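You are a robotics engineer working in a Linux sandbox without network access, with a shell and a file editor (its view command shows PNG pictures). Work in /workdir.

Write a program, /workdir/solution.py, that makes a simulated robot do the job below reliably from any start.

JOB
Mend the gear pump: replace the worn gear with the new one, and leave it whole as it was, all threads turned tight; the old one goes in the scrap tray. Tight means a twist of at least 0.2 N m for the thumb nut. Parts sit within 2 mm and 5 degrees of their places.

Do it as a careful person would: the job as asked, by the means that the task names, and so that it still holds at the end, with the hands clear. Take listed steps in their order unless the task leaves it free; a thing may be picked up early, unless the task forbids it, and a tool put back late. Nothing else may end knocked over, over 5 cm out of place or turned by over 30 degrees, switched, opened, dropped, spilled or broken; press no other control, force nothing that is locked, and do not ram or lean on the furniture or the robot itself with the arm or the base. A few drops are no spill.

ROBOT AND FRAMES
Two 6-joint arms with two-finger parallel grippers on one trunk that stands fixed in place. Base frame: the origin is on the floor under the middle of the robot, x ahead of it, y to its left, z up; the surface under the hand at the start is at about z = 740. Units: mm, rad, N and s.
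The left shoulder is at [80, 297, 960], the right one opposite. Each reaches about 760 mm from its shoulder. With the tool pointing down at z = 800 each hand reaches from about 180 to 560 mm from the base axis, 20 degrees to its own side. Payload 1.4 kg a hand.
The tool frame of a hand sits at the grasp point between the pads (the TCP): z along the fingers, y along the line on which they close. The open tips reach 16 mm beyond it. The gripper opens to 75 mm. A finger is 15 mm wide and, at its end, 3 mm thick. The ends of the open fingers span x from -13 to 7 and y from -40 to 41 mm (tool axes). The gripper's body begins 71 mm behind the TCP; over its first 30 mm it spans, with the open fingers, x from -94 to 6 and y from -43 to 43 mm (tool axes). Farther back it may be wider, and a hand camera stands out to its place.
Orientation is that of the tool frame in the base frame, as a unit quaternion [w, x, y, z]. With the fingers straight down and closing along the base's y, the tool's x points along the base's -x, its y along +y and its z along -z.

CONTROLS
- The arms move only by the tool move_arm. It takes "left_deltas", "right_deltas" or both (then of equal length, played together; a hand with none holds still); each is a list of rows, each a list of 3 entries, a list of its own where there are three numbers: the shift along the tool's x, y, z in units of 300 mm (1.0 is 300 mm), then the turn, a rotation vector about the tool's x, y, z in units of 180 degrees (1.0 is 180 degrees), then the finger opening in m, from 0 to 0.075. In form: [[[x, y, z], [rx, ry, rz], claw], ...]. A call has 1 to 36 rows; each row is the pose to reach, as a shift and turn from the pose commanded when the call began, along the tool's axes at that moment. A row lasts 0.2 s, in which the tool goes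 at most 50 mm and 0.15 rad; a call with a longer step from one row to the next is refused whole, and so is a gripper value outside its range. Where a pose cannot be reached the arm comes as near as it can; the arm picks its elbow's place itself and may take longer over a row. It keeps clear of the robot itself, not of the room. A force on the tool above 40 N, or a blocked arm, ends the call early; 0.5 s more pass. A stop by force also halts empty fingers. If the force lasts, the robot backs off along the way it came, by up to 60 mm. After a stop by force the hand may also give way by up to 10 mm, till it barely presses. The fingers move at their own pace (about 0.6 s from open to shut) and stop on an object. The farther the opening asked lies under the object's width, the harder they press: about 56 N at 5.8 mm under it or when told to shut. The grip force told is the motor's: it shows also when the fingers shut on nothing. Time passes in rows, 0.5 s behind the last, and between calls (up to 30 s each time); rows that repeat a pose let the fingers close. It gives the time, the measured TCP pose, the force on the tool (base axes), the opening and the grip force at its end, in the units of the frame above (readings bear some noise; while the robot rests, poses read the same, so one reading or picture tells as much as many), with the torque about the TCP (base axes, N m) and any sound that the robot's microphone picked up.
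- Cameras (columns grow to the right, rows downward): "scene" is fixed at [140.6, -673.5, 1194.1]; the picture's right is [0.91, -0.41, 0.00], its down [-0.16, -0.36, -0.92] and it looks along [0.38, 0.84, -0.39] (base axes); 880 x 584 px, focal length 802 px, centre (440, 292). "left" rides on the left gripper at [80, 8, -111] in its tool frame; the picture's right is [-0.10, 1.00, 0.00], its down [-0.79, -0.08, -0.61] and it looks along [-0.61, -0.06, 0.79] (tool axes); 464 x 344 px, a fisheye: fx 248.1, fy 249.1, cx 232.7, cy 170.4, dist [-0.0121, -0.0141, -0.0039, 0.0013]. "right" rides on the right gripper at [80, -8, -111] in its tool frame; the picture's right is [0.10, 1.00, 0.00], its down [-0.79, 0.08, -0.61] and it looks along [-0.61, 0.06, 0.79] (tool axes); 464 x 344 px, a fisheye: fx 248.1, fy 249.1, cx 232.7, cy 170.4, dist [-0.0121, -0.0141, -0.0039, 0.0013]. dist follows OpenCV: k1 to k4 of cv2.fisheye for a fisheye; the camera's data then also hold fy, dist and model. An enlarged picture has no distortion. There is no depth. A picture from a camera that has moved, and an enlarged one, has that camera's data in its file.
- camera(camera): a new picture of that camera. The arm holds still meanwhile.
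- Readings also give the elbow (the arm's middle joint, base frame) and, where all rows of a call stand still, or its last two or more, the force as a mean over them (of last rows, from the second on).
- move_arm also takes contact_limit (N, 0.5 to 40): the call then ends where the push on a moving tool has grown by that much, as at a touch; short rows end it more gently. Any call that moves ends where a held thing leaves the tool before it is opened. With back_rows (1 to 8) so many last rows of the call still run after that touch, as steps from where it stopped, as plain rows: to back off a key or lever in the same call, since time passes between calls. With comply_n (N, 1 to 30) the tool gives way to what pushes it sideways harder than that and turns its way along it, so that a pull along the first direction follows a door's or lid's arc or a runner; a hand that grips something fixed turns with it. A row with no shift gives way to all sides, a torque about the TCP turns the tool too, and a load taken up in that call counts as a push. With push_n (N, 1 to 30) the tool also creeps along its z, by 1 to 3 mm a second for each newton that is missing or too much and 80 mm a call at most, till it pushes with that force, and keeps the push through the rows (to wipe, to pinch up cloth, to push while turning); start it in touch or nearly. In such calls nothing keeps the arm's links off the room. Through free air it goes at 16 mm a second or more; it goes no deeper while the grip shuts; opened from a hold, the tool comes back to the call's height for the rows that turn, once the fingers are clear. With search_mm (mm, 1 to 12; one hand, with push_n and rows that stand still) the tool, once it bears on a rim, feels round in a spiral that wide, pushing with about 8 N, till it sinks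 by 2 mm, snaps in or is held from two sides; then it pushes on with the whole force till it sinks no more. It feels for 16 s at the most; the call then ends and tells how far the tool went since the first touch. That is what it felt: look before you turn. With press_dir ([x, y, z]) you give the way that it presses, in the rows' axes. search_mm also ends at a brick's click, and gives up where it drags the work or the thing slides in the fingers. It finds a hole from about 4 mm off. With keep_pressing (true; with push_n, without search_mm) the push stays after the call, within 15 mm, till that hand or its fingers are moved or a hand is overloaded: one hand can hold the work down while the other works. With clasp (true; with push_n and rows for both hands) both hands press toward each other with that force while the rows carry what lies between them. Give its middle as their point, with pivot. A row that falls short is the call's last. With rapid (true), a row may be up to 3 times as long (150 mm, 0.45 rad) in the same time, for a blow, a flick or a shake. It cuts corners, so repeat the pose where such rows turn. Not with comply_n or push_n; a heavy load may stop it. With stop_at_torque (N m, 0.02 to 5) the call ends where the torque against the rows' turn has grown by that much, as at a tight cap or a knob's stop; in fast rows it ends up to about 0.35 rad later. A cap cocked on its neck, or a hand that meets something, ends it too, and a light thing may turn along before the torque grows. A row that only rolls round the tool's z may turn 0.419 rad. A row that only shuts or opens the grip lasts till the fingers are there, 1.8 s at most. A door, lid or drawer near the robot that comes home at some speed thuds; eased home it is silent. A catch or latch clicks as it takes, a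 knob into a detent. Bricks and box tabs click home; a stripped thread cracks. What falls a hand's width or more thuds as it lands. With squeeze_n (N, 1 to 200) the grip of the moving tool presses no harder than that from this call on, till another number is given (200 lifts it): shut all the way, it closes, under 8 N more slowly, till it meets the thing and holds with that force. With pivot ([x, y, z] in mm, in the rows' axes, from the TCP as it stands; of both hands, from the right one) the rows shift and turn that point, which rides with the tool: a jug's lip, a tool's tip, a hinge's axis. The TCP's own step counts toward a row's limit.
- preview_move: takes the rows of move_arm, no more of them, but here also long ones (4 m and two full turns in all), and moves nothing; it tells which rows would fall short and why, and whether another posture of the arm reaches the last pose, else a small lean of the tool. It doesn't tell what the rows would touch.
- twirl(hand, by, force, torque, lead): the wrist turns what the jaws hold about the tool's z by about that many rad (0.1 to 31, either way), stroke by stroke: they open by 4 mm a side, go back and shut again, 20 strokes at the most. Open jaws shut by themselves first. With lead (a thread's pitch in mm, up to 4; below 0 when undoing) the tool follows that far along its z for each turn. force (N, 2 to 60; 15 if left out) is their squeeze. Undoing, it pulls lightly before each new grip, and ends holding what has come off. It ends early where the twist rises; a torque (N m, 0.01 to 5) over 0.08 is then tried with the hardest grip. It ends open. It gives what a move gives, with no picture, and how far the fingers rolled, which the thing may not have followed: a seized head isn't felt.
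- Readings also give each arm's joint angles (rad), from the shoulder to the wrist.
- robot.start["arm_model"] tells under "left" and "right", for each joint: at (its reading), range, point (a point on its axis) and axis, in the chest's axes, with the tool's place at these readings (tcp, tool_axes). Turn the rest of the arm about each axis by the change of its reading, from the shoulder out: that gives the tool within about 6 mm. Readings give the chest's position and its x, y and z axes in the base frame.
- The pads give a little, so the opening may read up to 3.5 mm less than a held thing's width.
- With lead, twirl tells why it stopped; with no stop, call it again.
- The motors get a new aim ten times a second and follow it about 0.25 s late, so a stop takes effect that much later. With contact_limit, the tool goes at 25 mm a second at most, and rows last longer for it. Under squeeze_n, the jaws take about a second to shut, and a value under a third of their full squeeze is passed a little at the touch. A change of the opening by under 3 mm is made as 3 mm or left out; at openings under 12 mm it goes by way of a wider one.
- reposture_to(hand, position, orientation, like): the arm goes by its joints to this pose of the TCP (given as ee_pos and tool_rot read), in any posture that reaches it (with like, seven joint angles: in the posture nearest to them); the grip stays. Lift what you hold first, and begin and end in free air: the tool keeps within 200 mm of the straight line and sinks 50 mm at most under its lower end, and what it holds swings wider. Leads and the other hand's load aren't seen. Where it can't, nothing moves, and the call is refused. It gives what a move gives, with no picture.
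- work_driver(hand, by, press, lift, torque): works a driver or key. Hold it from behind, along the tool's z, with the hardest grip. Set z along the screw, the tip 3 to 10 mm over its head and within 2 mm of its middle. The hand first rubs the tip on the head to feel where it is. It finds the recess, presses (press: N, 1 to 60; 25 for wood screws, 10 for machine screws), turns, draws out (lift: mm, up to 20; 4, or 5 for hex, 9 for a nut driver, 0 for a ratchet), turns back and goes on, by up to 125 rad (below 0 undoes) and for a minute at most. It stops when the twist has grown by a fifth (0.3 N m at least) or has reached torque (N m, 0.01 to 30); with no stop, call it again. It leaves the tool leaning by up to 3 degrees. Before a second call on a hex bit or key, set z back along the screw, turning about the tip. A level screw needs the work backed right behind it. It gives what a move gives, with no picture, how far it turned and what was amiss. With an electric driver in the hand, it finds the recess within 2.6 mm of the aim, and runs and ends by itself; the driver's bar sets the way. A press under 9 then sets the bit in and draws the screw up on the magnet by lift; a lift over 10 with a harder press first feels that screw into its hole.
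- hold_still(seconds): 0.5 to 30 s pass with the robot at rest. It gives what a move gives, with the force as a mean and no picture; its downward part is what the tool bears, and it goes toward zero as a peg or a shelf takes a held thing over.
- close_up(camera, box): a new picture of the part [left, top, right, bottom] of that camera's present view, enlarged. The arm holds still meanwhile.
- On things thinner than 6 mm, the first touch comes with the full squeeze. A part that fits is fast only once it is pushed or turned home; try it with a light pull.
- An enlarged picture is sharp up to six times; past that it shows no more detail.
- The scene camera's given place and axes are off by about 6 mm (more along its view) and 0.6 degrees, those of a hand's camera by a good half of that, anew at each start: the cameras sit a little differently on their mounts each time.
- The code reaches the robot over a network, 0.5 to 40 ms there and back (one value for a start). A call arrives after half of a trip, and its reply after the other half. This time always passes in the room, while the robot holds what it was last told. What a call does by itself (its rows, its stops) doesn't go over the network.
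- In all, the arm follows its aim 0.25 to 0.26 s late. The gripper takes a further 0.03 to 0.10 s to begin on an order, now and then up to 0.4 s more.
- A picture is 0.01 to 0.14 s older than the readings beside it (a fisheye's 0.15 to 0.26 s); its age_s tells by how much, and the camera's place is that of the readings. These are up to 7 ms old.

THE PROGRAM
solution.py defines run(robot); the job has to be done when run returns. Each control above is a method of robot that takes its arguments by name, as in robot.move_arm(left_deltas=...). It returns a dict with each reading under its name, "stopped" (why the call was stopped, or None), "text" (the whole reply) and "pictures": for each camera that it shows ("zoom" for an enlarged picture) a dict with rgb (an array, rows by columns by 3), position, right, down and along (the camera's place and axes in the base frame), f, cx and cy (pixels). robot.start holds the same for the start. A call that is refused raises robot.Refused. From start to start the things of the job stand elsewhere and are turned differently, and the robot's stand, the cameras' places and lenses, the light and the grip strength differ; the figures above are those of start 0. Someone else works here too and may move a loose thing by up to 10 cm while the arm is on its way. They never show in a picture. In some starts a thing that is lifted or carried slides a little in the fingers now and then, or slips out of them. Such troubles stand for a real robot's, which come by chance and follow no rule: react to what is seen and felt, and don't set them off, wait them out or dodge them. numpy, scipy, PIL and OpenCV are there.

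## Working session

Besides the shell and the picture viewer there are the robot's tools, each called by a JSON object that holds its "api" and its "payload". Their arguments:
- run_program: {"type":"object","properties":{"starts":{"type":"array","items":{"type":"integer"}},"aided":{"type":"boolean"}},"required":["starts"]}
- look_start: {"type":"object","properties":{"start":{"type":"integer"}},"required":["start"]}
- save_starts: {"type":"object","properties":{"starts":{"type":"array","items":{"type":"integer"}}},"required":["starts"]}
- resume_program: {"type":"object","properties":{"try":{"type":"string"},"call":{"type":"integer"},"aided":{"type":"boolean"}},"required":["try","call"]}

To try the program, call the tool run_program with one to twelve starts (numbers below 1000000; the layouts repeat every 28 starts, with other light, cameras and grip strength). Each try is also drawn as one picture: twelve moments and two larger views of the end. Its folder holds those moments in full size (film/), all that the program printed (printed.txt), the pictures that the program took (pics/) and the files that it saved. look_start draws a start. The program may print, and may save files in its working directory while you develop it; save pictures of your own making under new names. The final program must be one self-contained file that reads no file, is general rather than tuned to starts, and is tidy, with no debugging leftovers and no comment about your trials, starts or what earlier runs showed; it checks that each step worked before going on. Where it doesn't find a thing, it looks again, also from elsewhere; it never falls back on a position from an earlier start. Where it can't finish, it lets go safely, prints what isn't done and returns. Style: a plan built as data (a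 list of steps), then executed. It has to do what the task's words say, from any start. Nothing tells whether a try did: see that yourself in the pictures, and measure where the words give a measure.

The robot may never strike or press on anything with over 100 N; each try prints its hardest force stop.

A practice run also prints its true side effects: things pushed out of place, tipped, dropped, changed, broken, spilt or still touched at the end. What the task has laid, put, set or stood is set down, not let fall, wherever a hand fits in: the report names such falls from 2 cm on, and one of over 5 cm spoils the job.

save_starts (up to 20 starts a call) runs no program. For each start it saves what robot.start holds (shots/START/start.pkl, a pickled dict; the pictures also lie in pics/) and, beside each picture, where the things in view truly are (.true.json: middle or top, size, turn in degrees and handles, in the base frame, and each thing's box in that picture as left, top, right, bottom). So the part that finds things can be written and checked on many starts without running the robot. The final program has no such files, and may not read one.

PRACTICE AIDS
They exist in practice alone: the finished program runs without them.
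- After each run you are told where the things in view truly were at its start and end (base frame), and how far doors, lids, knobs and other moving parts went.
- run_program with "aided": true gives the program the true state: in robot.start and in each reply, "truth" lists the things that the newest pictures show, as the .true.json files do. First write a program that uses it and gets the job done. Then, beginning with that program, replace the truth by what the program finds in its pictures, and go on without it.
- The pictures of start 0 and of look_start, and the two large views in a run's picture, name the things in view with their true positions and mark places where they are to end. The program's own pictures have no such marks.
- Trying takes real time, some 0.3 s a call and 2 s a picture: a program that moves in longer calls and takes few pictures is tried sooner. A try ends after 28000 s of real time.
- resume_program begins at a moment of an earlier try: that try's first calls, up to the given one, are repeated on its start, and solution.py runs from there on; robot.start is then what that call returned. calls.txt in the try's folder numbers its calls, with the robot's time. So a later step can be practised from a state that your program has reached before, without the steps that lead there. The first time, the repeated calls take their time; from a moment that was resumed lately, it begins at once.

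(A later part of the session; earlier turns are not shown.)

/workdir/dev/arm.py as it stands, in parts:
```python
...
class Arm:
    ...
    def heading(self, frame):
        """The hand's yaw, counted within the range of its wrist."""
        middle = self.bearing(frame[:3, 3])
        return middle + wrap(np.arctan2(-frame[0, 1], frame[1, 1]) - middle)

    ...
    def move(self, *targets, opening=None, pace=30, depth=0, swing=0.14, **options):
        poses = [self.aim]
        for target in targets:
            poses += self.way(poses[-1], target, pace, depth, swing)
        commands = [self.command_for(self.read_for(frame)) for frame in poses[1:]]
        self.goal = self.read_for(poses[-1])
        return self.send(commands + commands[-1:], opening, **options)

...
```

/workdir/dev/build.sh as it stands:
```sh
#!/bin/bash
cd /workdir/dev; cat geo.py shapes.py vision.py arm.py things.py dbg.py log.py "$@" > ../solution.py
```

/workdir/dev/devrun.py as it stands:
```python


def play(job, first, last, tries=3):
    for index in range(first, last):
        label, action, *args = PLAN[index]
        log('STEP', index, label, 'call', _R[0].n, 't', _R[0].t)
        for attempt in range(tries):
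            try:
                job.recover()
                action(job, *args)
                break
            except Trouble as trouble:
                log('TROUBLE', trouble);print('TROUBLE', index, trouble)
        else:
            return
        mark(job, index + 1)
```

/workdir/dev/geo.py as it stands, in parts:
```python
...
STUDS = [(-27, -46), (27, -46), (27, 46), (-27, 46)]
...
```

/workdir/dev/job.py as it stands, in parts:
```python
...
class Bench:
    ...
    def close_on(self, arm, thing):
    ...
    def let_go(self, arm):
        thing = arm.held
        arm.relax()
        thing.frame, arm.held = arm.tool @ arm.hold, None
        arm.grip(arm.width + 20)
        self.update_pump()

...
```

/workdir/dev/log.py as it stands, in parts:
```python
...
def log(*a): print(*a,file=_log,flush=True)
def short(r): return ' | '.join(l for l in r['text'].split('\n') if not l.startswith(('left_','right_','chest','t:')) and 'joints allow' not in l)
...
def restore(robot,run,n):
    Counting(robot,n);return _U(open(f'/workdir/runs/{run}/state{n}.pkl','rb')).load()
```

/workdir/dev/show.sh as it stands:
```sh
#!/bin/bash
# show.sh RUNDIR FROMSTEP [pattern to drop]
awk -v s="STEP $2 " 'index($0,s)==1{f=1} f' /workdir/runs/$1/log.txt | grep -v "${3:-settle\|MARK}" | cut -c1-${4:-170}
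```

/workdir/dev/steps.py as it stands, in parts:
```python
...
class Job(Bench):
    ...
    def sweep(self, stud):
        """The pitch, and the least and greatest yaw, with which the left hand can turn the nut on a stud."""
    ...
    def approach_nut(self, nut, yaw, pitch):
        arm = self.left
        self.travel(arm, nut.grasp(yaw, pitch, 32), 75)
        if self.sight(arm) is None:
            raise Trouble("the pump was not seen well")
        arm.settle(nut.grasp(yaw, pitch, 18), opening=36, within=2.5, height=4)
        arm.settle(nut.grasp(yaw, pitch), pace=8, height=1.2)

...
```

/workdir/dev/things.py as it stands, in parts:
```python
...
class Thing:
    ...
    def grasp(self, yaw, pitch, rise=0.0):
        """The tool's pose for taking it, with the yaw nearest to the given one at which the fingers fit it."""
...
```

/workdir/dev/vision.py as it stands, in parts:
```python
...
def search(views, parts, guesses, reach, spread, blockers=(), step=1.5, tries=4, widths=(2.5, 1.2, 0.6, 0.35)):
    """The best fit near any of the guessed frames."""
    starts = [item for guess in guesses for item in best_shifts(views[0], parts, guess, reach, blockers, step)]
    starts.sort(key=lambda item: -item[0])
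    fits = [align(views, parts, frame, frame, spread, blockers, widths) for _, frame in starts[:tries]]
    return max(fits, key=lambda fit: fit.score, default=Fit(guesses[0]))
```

```bash
cd /workdir/dev; cat vision.py
```

```text
# ---------------------------------------------------------------- pictures

class View:
    """A picture with its camera's lens and its place in the room."""

    def __init__(self, picture, place):
        self.rgb, self.place = picture.get("rgb"), place
        self.focal = np.array([picture["f"], picture.get("fy", picture["f"])], float)
        self.middle = np.array([picture["cx"], picture["cy"]], float)
        self.dist = picture.get("dist")
        self.eye = place[:3, 3]
        self.tensors = {}

    def seen_from(self, place):
        """The same picture, with the camera's place given in another frame."""
        view = copy.copy(self)
        view.place, view.eye = place, place[:3, 3]
        return view

    def bend(self, angle):
        return 1 + sum(k * angle ** (2 * n + 2) for n, k in enumerate(self.dist))

    def project(self, points):
        local = (np.asarray(points, float) - self.eye) @ self.place[:3, :3]
        if self.dist is None:
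            return local[..., :2] / np.maximum(local[..., 2:], 1) * self.focal + self.middle
        off = np.linalg.norm(local[..., :2], axis=-1, keepdims=True) + 1e-9
        angle = np.minimum(np.arctan2(off, local[..., 2:]), 1.5)
        return local[..., :2] / off * angle * self.bend(angle) * self.focal + self.middle

    def rays(self, pixels):
        flat = (np.asarray(pixels, float) - self.middle) / self.focal
        if self.dist is None:
            local = np.concatenate([flat, np.ones_like(flat[..., :1])], -1)
        else:
            angle = off = np.linalg.norm(flat, axis=-1, keepdims=True) + 1e-9
            for _ in range(6):
                angle = off / self.bend(angle)
            local = np.concatenate([flat / off * np.sin(angle), np.cos(angle)], -1)
        return unit(local) @ self.place[:3, :3].T

    def at_height(self, pixels, z):
        rays = self.rays(pixels)
        return self.eye + rays * (z - self.eye[2]) / np.minimum(rays[..., 2:], -1e-3)

    def shows(self, pixels, margin=3):
        height, width = self.rgb.shape[:2]
        return np.all((pixels > margin) & (pixels < [width - 1 - margin, height - 1 - margin]), -1)

    def scale(self, point):
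        """Pixels to the millimetre at a point."""
        return self.focal[0] / np.linalg.norm(point - self.eye)

    def tensor(self, blur):
        if blur not in self.tensors:
            smooth = cv2.GaussianBlur(np.sqrt(self.rgb.astype(np.float32) + 12) * 24, (0, 0), blur)
            smooth += 0.7 * (smooth - smooth.mean(2, keepdims=True))
            gx, gy = (cv2.Sobel(smooth, cv2.CV_32F, *order, ksize=3) * (blur / 8) for order in ((1, 0), (0, 1)))
            self.tensors[blur] = np.dstack([(gx * gx - gy * gy).mean(2), (2 * gx * gy).mean(2)])
        return self.tensors[blur]

    def edge_strength(self, pixels, normals, blur):
        """How sharply the colour changes along the normals, and only along them."""
        values = sample(self.tensor(blur), pixels)
        nx, ny = normals[..., 0], normals[..., 1]
        return np.sqrt(np.maximum(values[..., 0] * (nx * nx - ny * ny) + values[..., 1] * 2 * nx * ny, 0))


def sample(image, pixels):
    grid = (np.asarray(pixels) - 0.5).astype(np.float32).reshape(-1, pixels.shape[-2], 2)
    values = cv2.remap(image, grid, None, cv2.INTER_LINEAR)
    return values.reshape(pixels.shape[:-1] + image.shape[2:])


def visible_edges(view, parts, frame, blockers):
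    """The edge points of parts (pairs of shape and pose within frame) that the view can see, in that frame."""
    eye = apply(inverse(frame), view.eye)
    points, tangents = [], []
    for shape, place in parts:
        own, along = shape.edges(apply(inverse(place), eye))
        points.append(apply(place, own))
        tangents.append(along @ place[:3, :3].T)
    points, tangents = np.vstack(points), np.vstack(tangents)
    world = apply(frame, points)
    seen = view.shows(view.project(world))
    for shape, place in [(shape, frame @ place) for shape, place in parts] + list(blockers):
        back = inverse(place)
        seen[seen] = ~shape.hides(apply(back, world[seen]), apply(back, view.eye))
    return points[seen], tangents[seen]


def image_edges(view, frame, points, tangents):
    pixels = view.project(apply(frame, points))
    along = unit(view.project(apply(frame, points + 0.2 * tangents)) - pixels)
    return pixels, along[..., ::-1] * [1, -1]


def nudged(frame, change, centre):
    """The frame shifted by change[:3] and turned by change[3:] about its point centre (room axes)."""
    axes = turn(change[3:]) @ frame[:3, :3]
    return pose(apply(frame, centre) + change[:3] - axes @ centre, axes)


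def edge_candidates(view, pixels, normals, reach, blur, keep=5):
    offsets = np.arange(-np.ceil(reach) - 1, np.ceil(reach) + 1.5)
    strength = view.edge_strength(pixels[:, None] + offsets[:, None] * normals[:, None], normals[:, None], blur)
    before, here, after = strength[:, :-2], strength[:, 1:-1], strength[:, 2:]
    peak = (here > before) & (here >= after)
    weight = np.where(peak, here ** 2 / (here ** 2 + 3.0 ** 2) * np.minimum(1, 0.6 + here / 40), 0)
    where = offsets[1:-1] + np.where(peak, 0.5 * (after - before) / (2 * here - before - after + 1e-6), 0)
    best = np.argsort(-weight, 1)[:, :keep]
    return np.take_along_axis(where, best, 1), np.take_along_axis(weight, best, 1)


class Fit:
    def __init__(self, frame, score=0.0, count=0, centre=None, information=None):
        self.frame, self.score, self.count, self.centre, self.information = frame, score, count, centre, information


def align(views, parts, frame, prior, spread, blockers=(), widths=(2.5, 1.2, 0.6, 0.35)):
    """Moves frame till the parts' edges lie on the edges in the views.

    prior is the expected frame and spread its doubt (three shifts in mm, three turns in degrees).
    The score tells which share of the visible edge points found an edge.
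    """
    centre = np.mean([apply(place, shape.centre) for shape, place in parts], 0)
    stiffness = np.diag(1 / np.r_[spread[:3], np.radians(spread[3:])] ** 2)
    fit = Fit(frame)
    for stage, width in enumerate(widths):
        if stage % 2 == 0:
            edges = [visible_edges(view, parts, frame, blockers) for view in views]
        slopes, places, weights, blurs = [], [], [], []
        for view, (points, tangents) in zip(views, edges):
            if len(points) < 5:
                continue
            scale = view.scale(apply(frame, centre))
            pixels, normals = image_edges(view, frame, points, tangents)
            moved = [view.project(apply(nudged(frame, step, centre), points)) for step in np.eye(6) * 1e-3]
            slopes.append(np.sum((np.array(moved) - pixels) * normals, 2).T * 1e3 / scale)
            blur = 1.0 if scale < 4 else 1.6
            where, weight = edge_candidates(view, pixels, normals, max(3 * width * scale, 4), blur)
            places.append(where / scale)
            weights.append(weight)
            blurs.append(np.full((len(points), 1), 0.5 / scale))
        if not slopes:
            return Fit(frame)
        slopes, places, weights, blurs = (np.vstack(item) for item in (slopes, places, weights, blurs))
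        drift = np.r_[apply(frame, centre) - apply(prior, centre), turn_vector(frame[:3, :3] @ prior[:3, :3].T)]
        change = np.zeros(6)
        for sigma in width * np.array([1, 1, 0.9, 0.8, 0.7, 0.7]):
            variance = sigma ** 2 + blurs ** 2
            match = weights * np.exp(-(places - (slopes @ change)[:, None]) ** 2 / (2 * variance))
            share = match / (match.sum(1, keepdims=True) + 0.15) / (variance * 6)
            information = slopes.T @ (slopes * share.sum(1, keepdims=True))
            change = np.linalg.solve(information + stiffness, slopes.T @ (share * places).sum(1) - stiffness @ drift)
        frame = nudged(frame, change, centre)
        near = np.exp(-(places - (slopes @ change)[:, None]) ** 2 / (2 * (0.4 ** 2 + blurs ** 2)))
        fit = Fit(frame, float((weights * near).max(1).mean()), len(slopes), centre, information)
    return fit


def best_shifts(view, parts, frame, reach, blockers=(), step=1.5, keep=3):
    """The level shifts of frame, within reach, at which its edges best meet the view's: (score, frame) pairs."""
    points, tangents = visible_edges(view, parts, frame, blockers)
    if len(points) < 10:
        return []
    pick = np.linspace(0, len(points) - 1, min(len(points), 160)).astype(int)
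    _, normals = image_edges(view, frame, points[pick], tangents[pick])
    world = apply(frame, points[pick])
    line = np.arange(-np.ceil(reach / step), np.ceil(reach / step) + 1) * step
    shifts = np.stack(np.meshgrid(line, line, [0.0]), -1).reshape(-1, 3)
    blur = float(np.clip(np.round(0.6 * step * view.scale(world.mean(0))), 1, 6))
    strength = view.edge_strength(view.project(world + shifts[:, None]), normals, blur)
    scores = (strength / (strength + 4)).mean(1).reshape(len(line), -1).astype(np.float32)
    peaks = np.flatnonzero(scores >= cv2.dilate(scores, np.ones((5, 5), np.uint8)))
    return [(scores.flat[k], shifted(frame, shifts[k])) for k in peaks[np.argsort(-scores.flat[peaks])][:keep]]


def search(views, parts, guesses, reach, spread, blockers=(), step=1.5, tries=4, widths=(2.5, 1.2, 0.6, 0.35)):
    """The best fit near any of the guessed frames."""
    starts = [item for guess in guesses for item in best_shifts(views[0], parts, guess, reach, blockers, step)]
    starts.sort(key=lambda item: -item[0])
    fits = [align(views, parts, frame, frame, spread, blockers, widths) for _, frame in starts[:tries]]
    return max(fits, key=lambda fit: fit.score, default=Fit(guesses[0]))
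```

```bash
cd /workdir/dev; ./show.sh 018_start0 16 "settle" 210 | head -90; ls /workdir/runs/018_start0; nproc; free -g
```

```text
STEP 16 screw on thumb nut 1 call 621 t 1081.3
  direct thumb nut cost 0.67 [30.02 15.  ]
  look thumb nut True 0.81 139/138 at [370.33 379.65 740.55] tilt 1 yaw -52
  look thumb nut True 0.81 142/141 at [370.27 378.4  740.45] tilt 1 yaw -54
  closed on thumb nut w 24.9 F [-0.1 -0.4  0.6] [0.03 0.04 0.04]
  lifted [-4.1 -1.1 11.3  0.   0.8 -0.1] [ 0.1  0.3 -1.6]
  sight 0.59 793 corr [ 1.4  0.5 -0.3 -0.3  0.2  0.2]
  held thumb nut 0.77 116 moved [-0.1 -0.6 -0.   1.5 -0.3 -1.4] tilt 1.9 w 24.9
  line up [ -3.5  -2.3 -24.2  -1.1   1.5  -0. ]
  sight 0.59 783 corr [-0.1 -1.3 -0.5 -0.1  0.  -0.1]
  held thumb nut 0.76 113 moved [-0.  -0.1 -0.   0.2 -0.2 -0.1] tilt 0.1 w 24.9
  line up [ -0.4   1.8 -16.    0.    0.1   0. ]
  sight 0.58 783 corr [ 0.1  0.4 -0.   0.   0.   0.1]
  held thumb nut 0.76 112 moved [ 0.1  0.  -0.1 -0.1 -0.1  0.3] tilt 0.3 w 24.9
  line up [ -0.4   0.1 -16.1   0.   -0.3   0. ]
  lowered to 6.0 height 7.3 [ 1.5 -1.1  1.3 -0.4 -0.6  0.2] [ 0.9 -0.3  1. ]
MARK call 660 t 1116.9 next step -1
  stroke z 63.4 sank 1.3 tool 832.0 [ 1.5  2.  -0.   0.1 -0.9  0.8] [-0.3 -0.1  2.3] [0.07 0.57 0.06] None
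  pull rose 0.7 [-3.6 -0.5 -5.4]
  back 0.0
  closed on thumb nut w 24.8 F [-1.3  0.2  0.3] [0.01 0.06 0.01]
  stroke z 62.8 sank 1.1 tool 830.0 [-0.4 -1.6 -1.4 -1.  -0.   0.9] [-1.1 -0.3  2.3] [0.05 0.41 0.08] None
  pull rose 0.8 [-4.6 -1.4 -4.9]
  back -0.2
  closed on thumb nut w 24.2 F [-3.  -0.6 -1.4] [ 0.01 -0.08 -0.01]
  stroke z 62.2 sank 1.0 tool 830.4 [ 0.3 -2.6 -0.4 -1.  -0.3  0.6] [ 4.  -0.1  2.1] [-0.06  0.08  0.04] None
  pull rose 0.5 [-7.4  0.  -3.5]
  back 0.1
  closed on thumb nut w 24.6 F [-2.6  0.8  0.7] [-0.09 -0.11 -0.03]
  stroke z 61.6 sank 1.3 tool 828.2 [-0.4 -2.2 -2.  -1.3 -0.1  0.8] [-1.  -0.9  1.1] [0.02 0.34 0.06] None
  closed on thumb nut w 24.9 F [-2.2  0.6  0.6] [ 0.06 -0.02 -0.01]
  stroke z 61.0 sank 1.0 tool 828.0 [-0.6 -2.1 -1.6 -1.1  0.3  0.7] [-1.5 -0.3  1.3] [-0.05  0.15  0.08] None
  closed on thumb nut w 24.4 F [-2.7  0.3  0.3] [ 0.05 -0.07 -0.03]
  stroke z 60.3 sank 1.3 tool 827.5 [-0.4 -2.4 -1.5 -1.  -0.1  0.6] [-2.4 -0.7  1.4] [-0.06  0.06  0.05] None
  closed on thumb nut w 24.6 F [0.4 0.1 0.6] [-0.01 -0.06 -0.03]
  stroke z 59.7 sank 1.0 tool 828.2 [-0.3 -2.1 -0.2 -1.1 -0.3  0.9] [-0.2  0.   3. ] [0.01 0.46 0.03] None
  closed on thumb nut w 24.9 F [-3.1  0.1  1.1] [ 0.02 -0.19 -0.03]
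  stroke z 59.1 sank 1.2 tool 827.2 [-0.1 -1.8 -0.6 -0.8 -0.1  0.9] [-1.1 -0.1  3.5] [0.03 0.39 0.07] None
  closed on thumb nut w 24.5 F [-1.   1.8  0. ] [-0.04 -0.03 -0.02]
  stroke z 58.5 sank 1.2 tool 825.3 [-0.8 -3.3 -1.9 -1.3  0.1  0.4] [-2.8 -0.1  1.3] [-0.2  -0.13  0.04] None
  closed on thumb nut w 24.6 F [-1.4 -0.1 -0.3] [-0.02 -0.14 -0.04]
   STOP left stopped in row 28 (left hand): the torque grew by the amount asked; the commanded pose is now the measured one
  stroke z 57.9 sank 0.8 tool 824.7 [0. 0. 0. 0. 0. 0.] [0.5 0.  0.2] [-0.1   0.05 -0.06] stopped in row 28 (left hand): the torque grew by the amount asked; the commanded pose is now the measured one
  sight 0.56 829 corr [-2.2  1.2  0.6  0.3 -0.1  0.2]
  seated thumb nut 0.76 96 [ 0.4  0.3  0.1  0.   1.3 -0. ]
MARK call 709 t 1269.6 next step 17
STEP 17 screw on thumb nut 3 call 709 t 1269.6
  direct thumb nut cost 0.70 [30.02 15.  ]
  look thumb nut True 0.81 142/142 at [343.2  439.01 741.3 ] tilt 1 yaw -21
  look thumb nut True 0.79 136/142 at [342.82 438.23 741.33] tilt 1 yaw -22
  closed on thumb nut w 24.9 F [-0.2 -0.3  1. ] [-0.04  0.    0.01]
  lifted [-4.  -2.3 10.7 -0.4  0.7 -0. ] [-0.6  0.3 -2.3]
  sight 0.56 661 corr [ 1.4  1.  -0.3 -0.4 -0.3  0.4]
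  held thumb nut 0.77 115 moved [-0.1  0.2  0.5 -0.3 -0.2  0.9] tilt 0.2 w 24.9
  line up [ -4.1  -3.8 -31.8   0.2  -0.1   0. ]
  sight 0.54 609 corr [-0.2  0.5  0.  -0.2  0.   0.1]
  held thumb nut 0.76 114 moved [-0.1 -0.2  0.1  0.5  0.   0. ] tilt 0.8 w 24.9
  line up [ -0.1   0.3 -15.7   0.4   0.7  -0. ]
  lowered to 6.0 height 7.1 [ 0.4 -1.2  1.2 -0.4 -0.2  0.1] [-0.9  0.4  1.2]
MARK call 741 t 1302.0 next step -1
  stroke z 63.4 sank 1.2 tool 832.4 [ 0.7  1.7  0.4  0.9 -0.5  0.3] [-3.   1.8  2.8] [-0.25 -0.35  0.04] None
  pull rose 0.6 [-2.7  1.2 -3.4]
  back -0.2
  closed on thumb nut w 24.8 F [1.8 0.  0.7] [-0.04 -0.04  0.01]
  stroke z 62.8 sank 1.4 tool 828.7 [-0.4  0.4 -2.7  0.5 -0.2  0.2] [-2.4  1.2  2.2] [-0.1  -0.13  0.06] None
  pull rose 0.8 [-2.1  1.5 -5.4]
  back 0.2
  closed on thumb nut w 24.4 F [-0.1  0.3  0.6] [-0.05 -0.15 -0.05]
  stroke z 62.2 sank 1.5 tool 828.8 [-0.2  0.4 -2.   0.6 -0.4  0.5] [-5.9  2.6  2.3] [-0.19 -0.35  0.  ] None
  pull rose 0.7 [-8.3  2.2 -1.7]
  back 0.6
  closed on thumb nut w 24.6 F [ 0.3  1.  -0.6] [-0.01  0.03  0.  ]
  stroke z 61.6 sank 1.5 tool 828.4 [-0.5  0.2 -1.8  0.5 -0.5  0.5] [-1.5  1.1  2.4] [-0.04 -0.01  0.07] None
  closed on thumb nut w 24.8 F [-0.8  0.1 -0.2] [-0.02  0.    0.01]
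  stroke z 61.0 sank 1.3 tool 827.2 [-0.7  0.2 -2.4  0.3 -0.3  0.4] [-1.8  1.6  1.4] [0.05 0.13 0.06] None
  closed on thumb nut w 24.5 F [-1.6  1.   0.4] [-0.02  0.01 -0.04]
  stroke z 60.3 sank 1.2 tool 826.7 [-0.1  0.8 -2.3  0.6 -0.3  0.5] [-1.3  0.1  2.9] [-0.01 -0.05  0.02] None
  closed on thumb nut w 24.6 F [-2.   1.7  0.3] [-0.08 -0.08 -0.03]
  stroke z 59.7 sank 1.1 tool 826.7 [ 0.1  1.3 -1.7  0.6 -0.3  0.4] [-0.7  0.7  1.2] [0.09 0.25 0.02] None
  closed on thumb nut w 24.9 F [-1.4  2.   1.6] [-0.06 -0.18 -0.07]
  stroke z 59.1 sank 1.1 tool 826.1 [-0.6  0.3 -1.7  0.4 -0.5  0.6] [-2.1  0.6  2.6] [0.05 0.16 0.05] None
  closed on thumb nut w 24.6 F [-2.1  0.7  0.3] [-0.07 -0.3  -0.01]
  stroke z 58.5 sank 1.2 tool 825.0 [ 0.1  0.2 -2.1  0.5 -0.2  0.1] [3.2 0.3 1.5] [-0.2  -0.12  0.02] None
  closed on thumb nut w 24.6 F [-0.8 -0.1  0.3] [-0.04  0.34 -0.05]
   STOP left stopped in row 27 (left hand): the torque grew by the amount asked; the commanded pose is now the measured one
  stroke z 57.9 sank 0.9 tool 825.5 [0. 0. 0. 0. 0. 0.] [ 0.4  0.3 -0.4] [-0.04 -0.08 -0.12] stopped in row 27 (left hand): the torque grew by the amount asked; the commanded pose is now the measured one
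  sight 0.54 848 corr [-1.4 -1.9  0.1  0.3  0.3 -0.4]
  seated thumb nut 0.76 119 [ 3.1 -0.9  1.5 -0.1 -2.7 -0.1]
  sight 0.60 901 corr [-0.5  0.4  0.8  0.3 -0.   0.1]
  seated thumb nut 0.80 100 [ 1.2 -2.5  1.7 -0.5  0.4 -0.2]
calls.txt
film
film.png
log.txt
map.png
o
pics
printed.txt
solution.py
state154.pkl
state211.pkl
state25.pkl
state269.pkl
state294.pkl
state319.pkl
state323.pkl
state348.pkl
state393.pkl
state41.pkl
state542.pkl
state581.pkl
state6.pkl
state621.pkl
state660.pkl
state709.pkl
state741.pkl
state798.pkl
state831.pkl
state888.pkl
state97.pkl
2
               total        used        free      shared  buff/cache   available
Mem:               3           0           3           0           0           3
Swap:              0           0           0
```

```bash
cd /workdir/dev; cat > /tmp/r.py <<'EOF'
def run(robot):
    job, index = restore(robot, '018_start0', 709)
    arm, nut = job.left, job.nuts[0]
    pitch, low, high = job.sweep(STUDS[0])
    mid = (low + high) / 2
    job.approach_nut(nut, mid, pitch)
    job.close_on(arm, nut)
    def tr():
        r = _R[0].camera(camera='left')
        return [(o['name'], o.get('turn', o.get('turn_deg', o))) for o in r['truth'] if 'nut' in o['name']]
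    r = _R[0].camera(camera='left')
    log([o for o in r['truth'] if 'nut' in o['name']][0])
    y0 = arm.heading(arm.tool)
    for d in [0, 3, 6, 9, 12, 16, 24, 36, 30, 24, 18, 12, 9, 6, 3, 0, -3, -6, -9, -12, -15, -18, -21, -24, -27, -30, -34, -38]:
        arm.move(nut.grasp(mid + np.radians(d), pitch), depth=9.5)
        log(d, f'read {np.degrees(arm.heading(arm.tool) - y0):.1f}', arm.torque, arm.force, f'w {arm.width:.1f}', tr(), short(_R[0].last)[:0])
        if arm.torque[2] > 0.9 or arm.torque[2] < -0.9:
            break
    job.let_go(arm)
    log(tr())
EOF
./build.sh job.py steps.py devrun.py /tmp/r.py
```

```text
(no output)
```

{"api": "resume_program", "payload": {"try": "018_start0", "call": 709, "aided": true}}

```text
start 0: the program ran to its end; ended at 1305 s after 68 calls; force stops 0; side effects: none; picture: runs/019_start0/film.png
truly, at the start (base frame, mm): new gear middle [500.0, 56.0, 768.0], turned -120.0 degrees; beige wear plate middle [438.0, 230.0, 786.0], turned -90.0 degrees; pump cover middle [438.0, 230.0, 801.0], turned -90.0 degrees; thumb nut middle [411.0, 276.0, 810.0], turned -90.0 degrees; thumb nut middle [465.0, 276.0, 810.0], turned -90.0 degrees; thumb nut middle [411.0, 184.0, 810.0], turned -90.0 degrees; thumb nut middle [465.0, 184.0, 810.0], turned -90.0 degrees; scrap top [538.0, -150.0, 744.0], turned -90.0 degrees; gear holder middle [418.0, 10.0, 749.0], turned -90.0 degrees; scrap tray middle [538.0, -150.0, 754.0], turned -90.0 degrees; leaflet middle [685.0, 147.0, 873.0], turned -90.0 degrees
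truly, at the end (base frame, mm): beige wear plate middle [438.0, 230.0, 786.0], turned -90.0 degrees; pump cover middle [438.0, 230.0, 801.0], turned -90.0 degrees; thumb nut middle [415.0, 424.0, 752.0], turned -144.0 degrees; thumb nut middle [465.0, 276.0, 810.0], turned -109.0 degrees; thumb nut middle [345.0, 436.0, 752.0], turned -116.0 degrees; thumb nut middle [453.0, 372.0, 752.0], turned -143.0 degrees; worn gear middle [538.0, -150.0, 772.0], turned -136.0 degrees; scrap top [538.0, -150.0, 744.0], turned -90.0 degrees; leaflet middle [685.0, 147.0, 873.0], turned -90.0 degrees; green lead middle [359.0, -488.0, 743.0]; gear holder middle [418.0, 10.0, 749.0], turned -90.0 degrees; green plug middle [477.0, -462.0, 747.0], turned -90.0 degrees; green plug middle [477.0, -514.0, 747.0], turned -90.0 degrees; yellow plug middle [474.0, -566.0, 747.0], turned -90.0 degrees; scrap tray middle [538.0, -150.0, 754.0], turned -90.0 degrees
```

```bash
cd /workdir/dev; cut -c1-260 ../runs/019_start0/log.txt
```

```text
  sight 0.52 931 corr [-0.  -1.6 -0.2 -0.1  0.1 -0.3]
    settle 1 True [-2.1  1.1 -0.5  0.5  0.3 -0.4] trim [-4.6  3.  -6.5  0.8  1.1 -0.2]
    settle 1 True [-0.4  1.2  0.4 -0.   0.1 -0.3] trim [-5.9  4.6 -7.5  1.3  1.2 -0.4]
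  closed on thumb nut w 24.8 F [ 1.1 -0.5  0.5] [-0.02  0.05  0.04]
{'name': 'thumb nut', 'centre': [415.0, 424.0, 752.0], 'size': [26.0, 26.0, 24.0], 'yaw': -144.0, 'tilt': 0, 'foot_top_z': [740.0, 764.0]}
0 read -0.0 [0.03 0.06 0.05] [ 0.3 -0.7  1.6] w 24.8 [('thumb nut', {'name': 'thumb nut', 'centre': [415.0, 424.0, 752.0], 'size': [26.0, 26.0, 24.0], 'yaw': -144.0, 'tilt': 0, 'foot_top_z': [740.0, 764.0]}), ('thumb nut', {'name': 'thumb nut', 'centre': [465.
3 read 1.0 [ 0.   0.  -0.2] [1.1 0.2 1.3] w 24.8 [('thumb nut', {'name': 'thumb nut', 'centre': [415.0, 424.0, 752.0], 'size': [26.0, 26.0, 24.0], 'yaw': -144.0, 'tilt': 0, 'foot_top_z': [740.0, 764.0]}), ('thumb nut', {'name': 'thumb nut', 'centre': [465.0, 2
6 read 4.2 [ 0.14 -0.04 -0.24] [ 0.8 -0.4  0.9] w 24.8 [('thumb nut', {'name': 'thumb nut', 'centre': [415.0, 424.0, 752.0], 'size': [26.0, 26.0, 24.0], 'yaw': -144.0, 'tilt': 0, 'foot_top_z': [740.0, 764.0]}), ('thumb nut', {'name': 'thumb nut', 'centre': [46
9 read 7.5 [ 0.04 -0.07 -0.17] [-2.5  0.4  0.4] w 24.8 [('thumb nut', {'name': 'thumb nut', 'centre': [415.0, 424.0, 752.0], 'size': [26.0, 26.0, 24.0], 'yaw': -144.0, 'tilt': 0, 'foot_top_z': [740.0, 764.0]}), ('thumb nut', {'name': 'thumb nut', 'centre': [46
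12 read 10.6 [ 0.09  0.04 -0.12] [-1.1  0.5  0.8] w 24.8 [('thumb nut', {'name': 'thumb nut', 'centre': [415.0, 424.0, 752.0], 'size': [26.0, 26.0, 24.0], 'yaw': -144.0, 'tilt': 0, 'foot_top_z': [740.0, 764.0]}), ('thumb nut', {'name': 'thumb nut', 'centre': [
16 read 14.8 [ 0.1   0.07 -0.13] [-1.7  0.4 -0.1] w 24.8 [('thumb nut', {'name': 'thumb nut', 'centre': [415.0, 424.0, 752.0], 'size': [26.0, 26.0, 24.0], 'yaw': -144.0, 'tilt': 0, 'foot_top_z': [740.0, 764.0]}), ('thumb nut', {'name': 'thumb nut', 'centre': [
24 read 22.8 [ 0.14  0.13 -0.11] [-0.9 -0.8  0.6] w 24.8 [('thumb nut', {'name': 'thumb nut', 'centre': [415.0, 424.0, 752.0], 'size': [26.0, 26.0, 24.0], 'yaw': -144.0, 'tilt': 0, 'foot_top_z': [740.0, 764.0]}), ('thumb nut', {'name': 'thumb nut', 'centre': [
36 read 35.2 [-0.06 -0.17 -0.11] [-3.8  1.6 -4.1] w 24.8 [('thumb nut', {'name': 'thumb nut', 'centre': [415.0, 424.0, 752.0], 'size': [26.0, 26.0, 24.0], 'yaw': -144.0, 'tilt': 0, 'foot_top_z': [740.0, 764.0]}), ('thumb nut', {'name': 'thumb nut', 'centre': [
30 read 30.6 [0.08 0.27 0.16] [ 7.3 -1.5  0.1] w 24.8 [('thumb nut', {'name': 'thumb nut', 'centre': [415.0, 424.0, 752.0], 'size': [26.0, 26.0, 24.0], 'yaw': -144.0, 'tilt': 0, 'foot_top_z': [740.0, 764.0]}), ('thumb nut', {'name': 'thumb nut', 'centre': [465
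24 read 24.7 [-0.11 -0.03  0.11] [ 2.1 -0.3  0. ] w 24.8 [('thumb nut', {'name': 'thumb nut', 'centre': [415.0, 424.0, 752.0], 'size': [26.0, 26.0, 24.0], 'yaw': -144.0, 'tilt': 0, 'foot_top_z': [740.0, 764.0]}), ('thumb nut', {'name': 'thumb nut', 'centre': [
18 read 18.7 [-0.13 -0.01  0.1 ] [ 2.1 -0.1  0.9] w 24.8 [('thumb nut', {'name': 'thumb nut', 'centre': [415.0, 424.0, 752.0], 'size': [26.0, 26.0, 24.0], 'yaw': -144.0, 'tilt': 0, 'foot_top_z': [740.0, 764.0]}), ('thumb nut', {'name': 'thumb nut', 'centre': [
12 read 13.2 [-0.12  0.01  0.15] [ 2.  -0.7  1.6] w 24.8 [('thumb nut', {'name': 'thumb nut', 'centre': [415.0, 424.0, 752.0], 'size': [26.0, 26.0, 24.0], 'yaw': -144.0, 'tilt': 0, 'foot_top_z': [740.0, 764.0]}), ('thumb nut', {'name': 'thumb nut', 'centre': [
9 read 9.9 [-0.02  0.03  0.18] [ 2.1 -0.1  1.1] w 24.8 [('thumb nut', {'name': 'thumb nut', 'centre': [415.0, 424.0, 752.0], 'size': [26.0, 26.0, 24.0], 'yaw': -144.0, 'tilt': 0, 'foot_top_z': [740.0, 764.0]}), ('thumb nut', {'name': 'thumb nut', 'centre': [46
6 read 7.1 [-0.07 -0.14  0.16] [-2.9  0.3  1. ] w 24.8 [('thumb nut', {'name': 'thumb nut', 'centre': [415.0, 424.0, 752.0], 'size': [26.0, 26.0, 24.0], 'yaw': -144.0, 'tilt': 0, 'foot_top_z': [740.0, 764.0]}), ('thumb nut', {'name': 'thumb nut', 'centre': [46
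3 read 4.4 [-0.12 -0.02  0.24] [-1.2 -0.4  0.1] w 24.8 [('thumb nut', {'name': 'thumb nut', 'centre': [415.0, 424.0, 752.0], 'size': [26.0, 26.0, 24.0], 'yaw': -144.0, 'tilt': 0, 'foot_top_z': [740.0, 764.0]}), ('thumb nut', {'name': 'thumb nut', 'centre': [46
0 read 1.8 [-0.12  0.03  0.25] [-2.7 -0.8  1.3] w 24.8 [('thumb nut', {'name': 'thumb nut', 'centre': [415.0, 424.0, 752.0], 'size': [26.0, 26.0, 24.0], 'yaw': -144.0, 'tilt': 0, 'foot_top_z': [740.0, 764.0]}), ('thumb nut', {'name': 'thumb nut', 'centre': [46
-3 read -1.3 [-0.25  0.09  0.3 ] [0.7 0.6 0.7] w 24.8 [('thumb nut', {'name': 'thumb nut', 'centre': [415.0, 424.0, 752.0], 'size': [26.0, 26.0, 24.0], 'yaw': -144.0, 'tilt': 0, 'foot_top_z': [740.0, 764.0]}), ('thumb nut', {'name': 'thumb nut', 'centre': [465
-6 read -3.8 [-0.14 -0.02  0.34] [-0.4 -0.5  0.7] w 24.8 [('thumb nut', {'name': 'thumb nut', 'centre': [415.0, 424.0, 752.0], 'size': [26.0, 26.0, 24.0], 'yaw': -144.0, 'tilt': 0, 'foot_top_z': [740.0, 764.0]}), ('thumb nut', {'name': 'thumb nut', 'centre': [
-9 read -6.8 [0.   0.12 0.37] [ 0.4 -0.9  2.8] w 24.8 [('thumb nut', {'name': 'thumb nut', 'centre': [415.0, 424.0, 752.0], 'size': [26.0, 26.0, 24.0], 'yaw': -144.0, 'tilt': 0, 'foot_top_z': [740.0, 764.0]}), ('thumb nut', {'name': 'thumb nut', 'centre': [465
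-12 read -10.0 [ 0.09 -0.05  0.29] [-1.8 -0.3  0.1] w 24.6 [('thumb nut', {'name': 'thumb nut', 'centre': [415.0, 424.0, 752.0], 'size': [26.0, 26.0, 24.0], 'yaw': -144.0, 'tilt': 0, 'foot_top_z': [740.0, 764.0]}), ('thumb nut', {'name': 'thumb nut', 'centre':
-15 read -13.4 [0.02 0.   0.18] [-2.  -0.2 -0.2] w 24.4 [('thumb nut', {'name': 'thumb nut', 'centre': [415.0, 424.0, 752.0], 'size': [26.0, 26.0, 24.0], 'yaw': -144.0, 'tilt': 0, 'foot_top_z': [740.0, 764.0]}), ('thumb nut', {'name': 'thumb nut', 'centre': [4
-18 read -16.0 [ 0.05 -0.06  0.33] [-0.3 -1.5  0.3] w 24.4 [('thumb nut', {'name': 'thumb nut', 'centre': [415.0, 424.0, 752.0], 'size': [26.0, 26.0, 24.0], 'yaw': -144.0, 'tilt': 0, 'foot_top_z': [740.0, 764.0]}), ('thumb nut', {'name': 'thumb nut', 'centre':
-21 read -18.5 [0.06 0.03 0.35] [ 1.9 -0.7 -0.1] w 24.2 [('thumb nut', {'name': 'thumb nut', 'centre': [415.0, 424.0, 752.0], 'size': [26.0, 26.0, 24.0], 'yaw': -144.0, 'tilt': 0, 'foot_top_z': [740.0, 764.0]}), ('thumb nut', {'name': 'thumb nut', 'centre': [4
-24 read -21.4 [ 0.02 -0.16  0.38] [-8.2 -0.5  0.9] w 24.2 [('thumb nut', {'name': 'thumb nut', 'centre': [415.0, 424.0, 752.0], 'size': [26.0, 26.0, 24.0], 'yaw': -144.0, 'tilt': 0, 'foot_top_z': [740.0, 764.0]}), ('thumb nut', {'name': 'thumb nut', 'centre':
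-27 read -24.1 [ 0.07 -0.03  0.42] [-2.7 -2.2  0.4] w 24.2 [('thumb nut', {'name': 'thumb nut', 'centre': [415.0, 424.0, 752.0], 'size': [26.0, 26.0, 24.0], 'yaw': -144.0, 'tilt': 0, 'foot_top_z': [740.0, 764.0]}), ('thumb nut', {'name': 'thumb nut', 'centre':
-30 read -26.5 [-0.19  0.12  0.48] [ 1.6 -0.7  1.7] w 24.2 [('thumb nut', {'name': 'thumb nut', 'centre': [415.0, 424.0, 752.0], 'size': [26.0, 26.0, 24.0], 'yaw': -144.0, 'tilt': 0, 'foot_top_z': [740.0, 764.0]}), ('thumb nut', {'name': 'thumb nut', 'centre':
-34 read -30.7 [-0.07  0.12  0.51] [-3.5 -1.3  0.5] w 24.2 [('thumb nut', {'name': 'thumb nut', 'centre': [415.0, 424.0, 752.0], 'size': [26.0, 26.0, 24.0], 'yaw': -144.0, 'tilt': 0, 'foot_top_z': [740.0, 764.0]}), ('thumb nut', {'name': 'thumb nut', 'centre':
-38 read -34.1 [ 0.11 -0.04  0.76] [ 3.3 -1.5 -0.2] w 24.4 [('thumb nut', {'name': 'thumb nut', 'centre': [415.0, 424.0, 752.0], 'size': [26.0, 26.0, 24.0], 'yaw': -144.0, 'tilt': 0, 'foot_top_z': [740.0, 764.0]}), ('thumb nut', {'name': 'thumb nut', 'centre':
[('thumb nut', {'name': 'thumb nut', 'centre': [415.0, 424.0, 752.0], 'size': [26.0, 26.0, 24.0], 'yaw': -144.0, 'tilt': 0, 'foot_top_z': [740.0, 764.0]}), ('thumb nut', {'name': 'thumb nut', 'centre': [465.0, 276.0, 810.0], 'size': [26.0, 26.0, 24.0], 'yaw': 
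```

```bash
cd /workdir/dev; python - <<'EOF'
import re
for l in open('../runs/019_start0/log.txt'):
    m=re.search(r"\[465.0, 276.0, 810.0\].*?'yaw': (-?[\d.]+)",l)
    if m: print(l.split("[('")[0], m.group(1))
EOF
grep -i "sound\|crack" ../runs/019_start0/calls.txt | head; tail -3 ../runs/019_start0/calls.txt | cut -c1-300
```

```text
0 read -0.0 [0.03 0.06 0.05] [ 0.3 -0.7  1.6] w 24.8  -90.0
3 read 1.0 [ 0.   0.  -0.2] [1.1 0.2 1.3] w 24.8  -89.0
6 read 4.2 [ 0.14 -0.04 -0.24] [ 0.8 -0.4  0.9] w 24.8  -86.0
9 read 7.5 [ 0.04 -0.07 -0.17] [-2.5  0.4  0.4] w 24.8  -82.0
12 read 10.6 [ 0.09  0.04 -0.12] [-1.1  0.5  0.8] w 24.8  -79.0
16 read 14.8 [ 0.1   0.07 -0.13] [-1.7  0.4 -0.1] w 24.8  -75.0
24 read 22.8 [ 0.14  0.13 -0.11] [-0.9 -0.8  0.6] w 24.8  -67.0
36 read 35.2 [-0.06 -0.17 -0.11] [-3.8  1.6 -4.1] w 24.8  -54.0
30 read 30.6 [0.08 0.27 0.16] [ 7.3 -1.5  0.1] w 24.8  -59.0
24 read 24.7 [-0.11 -0.03  0.11] [ 2.1 -0.3  0. ] w 24.8  -65.0
18 read 18.7 [-0.13 -0.01  0.1 ] [ 2.1 -0.1  0.9] w 24.8  -71.0
12 read 13.2 [-0.12  0.01  0.15] [ 2.  -0.7  1.6] w 24.8  -76.0
9 read 9.9 [-0.02  0.03  0.18] [ 2.1 -0.1  1.1] w 24.8  -79.0
6 read 7.1 [-0.07 -0.14  0.16] [-2.9  0.3  1. ] w 24.8  -82.0
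3 read 4.4 [-0.12 -0.02  0.24] [-1.2 -0.4  0.1] w 24.8  -85.0
0 read 1.8 [-0.12  0.03  0.25] [-2.7 -0.8  1.3] w 24.8  -87.0
-3 read -1.3 [-0.25  0.09  0.3 ] [0.7 0.6 0.7] w 24.8  -90.0
-6 read -3.8 [-0.14 -0.02  0.34] [-0.4 -0.5  0.7] w 24.8  -93.0
-9 read -6.8 [0.   0.12 0.37] [ 0.4 -0.9  2.8] w 24.8  -95.0
-12 read -10.0 [ 0.09 -0.05  0.29] [-1.8 -0.3  0.1] w 24.6  -95.0
-15 read -13.4 [0.02 0.   0.18] [-2.  -0.2 -0.2] w 24.4  -95.0
-18 read -16.0 [ 0.05 -0.06  0.33] [-0.3 -1.5  0.3] w 24.4  -96.0
-21 read -18.5 [0.06 0.03 0.35] [ 1.9 -0.7 -0.1] w 24.2  -96.0
-24 read -21.4 [ 0.02 -0.16  0.38] [-8.2 -0.5  0.9] w 24.2  -99.0
-27 read -24.1 [ 0.07 -0.03  0.42] [-2.7 -2.2  0.4] w 24.2  -101.0
-30 read -26.5 [-0.19  0.12  0.48] [ 1.6 -0.7  1.7] w 24.2  -103.0
-34 read -30.7 [-0.07  0.12  0.51] [-3.5 -1.3  0.5] w 24.2  -106.0
-38 read -34.1 [ 0.11 -0.04  0.76] [ 3.3 -1.5 -0.2] w 24.4  -109.0
 -109.0
775 1303.9 s move_arm
776 1305.2 s move_arm
777 1305.2 s camera
```

```bash
cd /workdir/dev; ./show.sh 018_start0 13 "MARK" 150 | awk '/STEP 14/{exit} {print}' | grep -v "settle" | cut -c1-130; ./show.sh 018_start7 13 "MARK" 150 | awk '/STEP 14/{exit} {print}' | grep -v "settle" | cut -c1-130;
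```

```text
STEP 13 fit the new gear call 393 t 852.2
  sight 0.56 787 corr [ 0.5 -0.4 -0.6 -0.1 -0.3 -0.1]
  bore [  0. -18.] 0.63 217 phase 29.6 brown 0.09
  direct new gear cost 1.18 [-30.02  15.  ]
  look new gear True 0.69 282/281 at [498.48  54.72 742.78] tilt 1 yaw 29
  look new gear True 0.73 281/281 at [499.21  55.97 743.22] tilt 2 yaw 29
  closed on new gear w 11.1 F [ 1.5 -1.3 -0.1] [0.05 0.05 0.01]
  lifted [-2.2  1.2  7.7  0.3  0.9  0. ] [-0.3  0.  -1.7]
  sight 0.53 767 corr [-0.7 -1.5  0.1 -0.2  0.1 -0.4]
  held new gear 0.71 205 moved [-0.4  0.2  0.2  0.1  1.1  0.8] tilt 1.2 w 11.1
  line up [ -0.3   1.7 -70.8  -0.   -1.2   1.4]
  sight 0.56 715 corr [-0.6  0.1 -0.5  0.2  0.1  0.1]
  held new gear 0.70 203 moved [ 0.5 -0.4 -0.4  1.   0.5  0.1] tilt 1.0 w 11.1
  line up [  1.3  -0.5 -22.6   0.7  -0.8   0.4]
  sight 0.57 712 corr [ 0.1  0.9 -0.4  0.1 -0.   0.1]
  held new gear 0.70 202 moved [-0.8  0.7  0.3 -2.1 -1.5 -1.4] tilt 1.8 w 11.1
  line up [ -0.4  -1.1 -22.6  -1.1   1.5  -1.9]
  sight 0.56 723 corr [-0.1 -1.4  0.3 -0.1 -0.  -0.1]
  held new gear 0.70 204 moved [ 0.3 -0.1 -0.2  0.9  0.6  1. ] tilt 0.5 w 11.1
  line up [  0.1   1.6 -25.6   0.3  -0.3   1.3]
  lowered to 14 height 20.0 [ 1.7 -0.4  5.9 -0.3 -0.7  0.3] [-0.2 -0.6  0.4]
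  pressed 0 height 20.1 [ 1.7 -0.5  6.  -0.2 -0.7  0.3] [ 4.  -0.6  0.8]
  pressed 1.5 height 20.1 [ 3.3  0.2  6.  -0.2 -0.9  0.5] [ 1.5 -0.6  1.4]
  pressed 2.5 height 19.7 [ 4.4  0.3  5.6 -0.2 -1.2  0.6] [-1.8 -0.3  0.4]
  pressed 3.5 height 19.8 [ 4.8  0.2  5.7 -0.1 -1.4  0.6] [1.7 0.5 0.9]
  sight 0.57 718 corr [-0.   0.5 -0.3  0.   0.  -0. ]
  held new gear 0.70 204 moved [ 0.  -0.3  0.   0.6 -0.  -0.1] tilt 0.4 w 11.1
  line up [  0.6  -2.1 -22.7   0.3  -0.2  -0.6]
  sight 0.57 722 corr [ 0.3  0.5 -0.1  0.  -0.   0.1]
  held new gear 0.69 204 moved [ 0.1 -0.   0.1  0.1  0.4  0.3] tilt 0.3 w 11.1
  line up [ -0.6  -0.3 -24.5  -0.2  -0.2   0.1]
  lowered to 14 height 19.8 [ 3.1 -0.9  5.7 -0.  -0.7 -0. ] [ 1.3  0.6 -0.4]
  pressed 0 height 19.5 [ 3.  -0.9  5.4 -0.  -0.7 -0. ] [ 2.2 -0.1  2.2]
  pressed 1.5 height 19.5 [ 2.9 -1.9  5.5 -0.3 -0.8 -0. ] [-0.2 -0.3  1.5]
  pressed 2.5 height 19.3 [ 5.1  0.2  5.2  0.2 -1.4  0. ] [-4.   0.5  0.3]
  pressed 3.5 height 19.5 [ 5.8 -0.8  5.4 -0.1 -1.3  0.1] [ 0.5 -0.8  1.1]
  sight 0.56 716 corr [-0.3  0.4  0.   0.1  0.1 -0. ]
  held new gear 0.70 202 moved [-0.4  0.4 -0.  -1.4 -0.9 -1.2] tilt 1.7 w 11.1
  line up [  0.   -1.  -24.2  -1.1   1.3  -1.7]
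  sight 0.55 724 corr [ 0.1 -1.3  0.3 -0.1 -0.1 -0.1]
  held new gear 0.69 202 moved [ 0.2 -0.2 -0.   1.   0.4  0.9] tilt 0.9 w 11.1
  line up [  0.    1.4 -24.2   0.6  -0.6   1.3]
  sight 0.56 721 corr [-0.2 -0.2 -0.1  0.   0.  -0. ]
  held new gear 0.70 205 moved [ 0.2 -0.1 -0.2  0.2  0.  -0.1] tilt 0.8 w 11.1
  line up [  1.1   0.3 -22.9   0.4  -0.6  -0.2]
  sight 0.56 719 corr [ 0.2  1.  -0.3  0.1  0.   0.1]
  held new gear 0.69 204 moved [-0.1  0.   0.3  0.1  0.1  0.2] tilt 0.2 w 11.1
  line up [ -0.   -1.1 -23.7   0.1  -0.1  -0.1]
  lowered to 14 height 20.1 [ 2.5 -1.3  6.1 -0.1 -0.7  0.1] [-0.2 -0.1 -1.4]
  pressed 0 height 19.5 [ 2.  -1.5  5.5  0.1 -0.8  0.1] [-1.8  1.5 -0.5]
  pressed 1.5 height 19.5 [ 3.1 -2.3  5.5 -0.2 -1.1  0.1] [ 4.4 -0.6  1.9]
  pressed 2.5 height 19.4 [ 4.3 -0.1  5.4  0.4 -1.3  0.1] [-4.3  1.6 -0.6]
  pressed 3.5 height 19.3 [ 2.9 -1.   5.3  0.2 -1.   0. ] [-1.9 -0.4  1.8]
  sight 0.57 718 corr [-0.2 -0.4  0.1 -0.1  0.  -0.1]
  held new gear 0.70 199 moved [-0.3  0.4  0.  -1.4 -0.7 -1.1] tilt 1.4 w 11.1
  line up [  1.   -0.6 -24.1  -1.2   0.8  -1.6]
  sight 0.56 720 corr [-0.2 -0.7  0.3 -0.1 -0.  -0.1]
  held new gear 0.69 203 moved [ 0.2 -0.1 -0.1  0.3  0.3  0.3] tilt 0.6 w 11.1
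  line up [  1.1   0.7 -23.4   0.2  -0.6   0.7]
  sight 0.56 722 corr [-0.   0.2  0.1  0.   0.  -0. ]
  held new gear 0.69 204 moved [ 0.  -0.3 -0.2  0.8 -0.1  0.6] tilt 0.9 w 11.1
  line up [  0.8  -0.6 -23.5   0.7  -0.6   0.9]
  sight 0.57 718 corr [ 0.2  0.8 -0.4  0.  -0.   0.2]
  held new gear 0.68 204 moved [ 0.2 -0.1  0.3  0.4  0.7  0.3] tilt 1.1 w 11.1
  line up [  0.4  -0.9 -22.7   0.2  -1.1   0.4]
  lowered to 14 height 19.0 [ 0.8 -0.6  5.  -0.3 -0.6 -0. ] [-0.4  0.9 -1.3]
  pressed 0 height 15.2 [-0.8 -0.4  1.2  0.2 -0.3 -0.1] [-0.9  1.2 -1.1]
  lowered to 6 height 9.9 [ 0.1 -0.3  3.9  0.2 -0.4 -0.1] [ 0.2  0.1 -1.4]
  pressed 0 height 7.1 [-0.5  0.4  1.1 -0.1 -0.4 -0. ] [ 0.9  1.  -0.2]
  lowered to 0 height 3.6 [ 0.  -0.2  3.6  0.1 -0.3  0. ] [-0.1 -0.6 -1.6]
  pressed 0 height 1.3 [-0.1  0.4  1.3 -0.  -0.3 -0. ] [-0.3 -0.1 -1.3]
  home -0.4
  sight 0.58 957 corr [ 0.7 -1.3  0.8 -0.1 -0.2 -0.2]
  seated new gear 0.64 207 [-0.4  0.4 -0.   0.4  1.4  0.6]
STEP 13 fit the new gear call 501 t 967.7
  sight 0.60 800 corr [ 0.5 -0.5  0.  -0.1 -0.2  0. ]
  bore [  0. -18.] 0.71 218 phase 29.0 brown 0.09
  direct new gear cost 0.99 [44.98 10.  ]
  look new gear True 0.79 284/284 at [309.37 480.45 743.39] tilt 2 yaw -132
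  look new gear True 0.79 280/280 at [309.51 480.41 743.46] tilt 2 yaw -132
  closed on new gear w 10.9 F [ 1.1  0.8 -0.5] [-0.04  0.    0.01]
  lifted [-1.4 -0.6 13.8 -0.  -0.   0.1] [ 0.5 -1.  -2.9]
  sight 0.60 859 corr [-0.5 -0.3  0.4 -0.2  0.1 -0.5]
  held new gear 0.73 209 moved [ 1.  -0.4  2.2  1.4  0.4  4.4] tilt 1.2 w 11.2
  line up [ -0.1   0.8 -75.5   1.1   0.5   4.5]
  sight 0.64 765 corr [ 0.1 -0.3 -0.7  0.1 -0.   0.1]
  held new gear 0.74 209 moved [-0.1  0.  -0.1 -0.1 -0.4  0. ] tilt 0.4 w 11.2
  line up [  1.3   0.7 -22.5  -0.4   0.1   0. ]
  sight 0.64 773 corr [-0.2 -1.3  0.  -0.1  0.  -0.2]
  held new gear 0.75 208 moved [ 0.1  0.1 -0.3 -0.2 -0.2 -0.1] tilt 0.1 w 11.2
  line up [  0.3   2.  -23.8  -0.1   0.1   0.1]
  sight 0.63 770 corr [ 0.  -0.1  0.1  0.1  0.  -0.1]
  held new gear 0.75 208 moved [ 0.  -0.1  0.1  0.1  0.1 -0. ] tilt 0.2 w 11.2
  line up [  0.4   0.2 -23.7   0.   -0.2  -0. ]
  lowered to 14 height 16.9 [ 0.  -0.2  2.9 -0.1  0.3  0.1] [-0.9  0.  -0.3]
  pressed 0 height 12.8 [-0.9 -0.8 -1.2 -0.1  0.7  0. ] [-2.3  0.5 -1.8]
  lowered to 6 height 8.7 [-0.2 -0.5  2.6 -0.   0.5  0.1] [ 0.4 -0.1 -1.2]
  pressed 0 height 4.5 [-0.4 -0.8 -1.5 -0.2  0.6  0. ] [-7.2  0.8 -0.5]
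  lowered to 0 height 4.4 [-0.1 -0.5  4.4 -0.2  0.5  0. ] [ 0.6 -0.1  1.9]
  pressed 0 height 2.9 [-0.2 -0.   2.9 -0.2  0.6  0.1] [-7.9 -0.4  1.6]
  pressed 1.5 height 1.0 [-0.7 -0.3  1.  -0.3  0.4 -0.1] [-5.   0.8  1.4]
  home 0.4
  sight 0.64 917 corr [ 0.2  0.3 -0.2  0.2 -0.1  0.1]
  seated new gear 0.73 210 [-0.5  0.3  0.1  0.3  1.1 -0.4]
```

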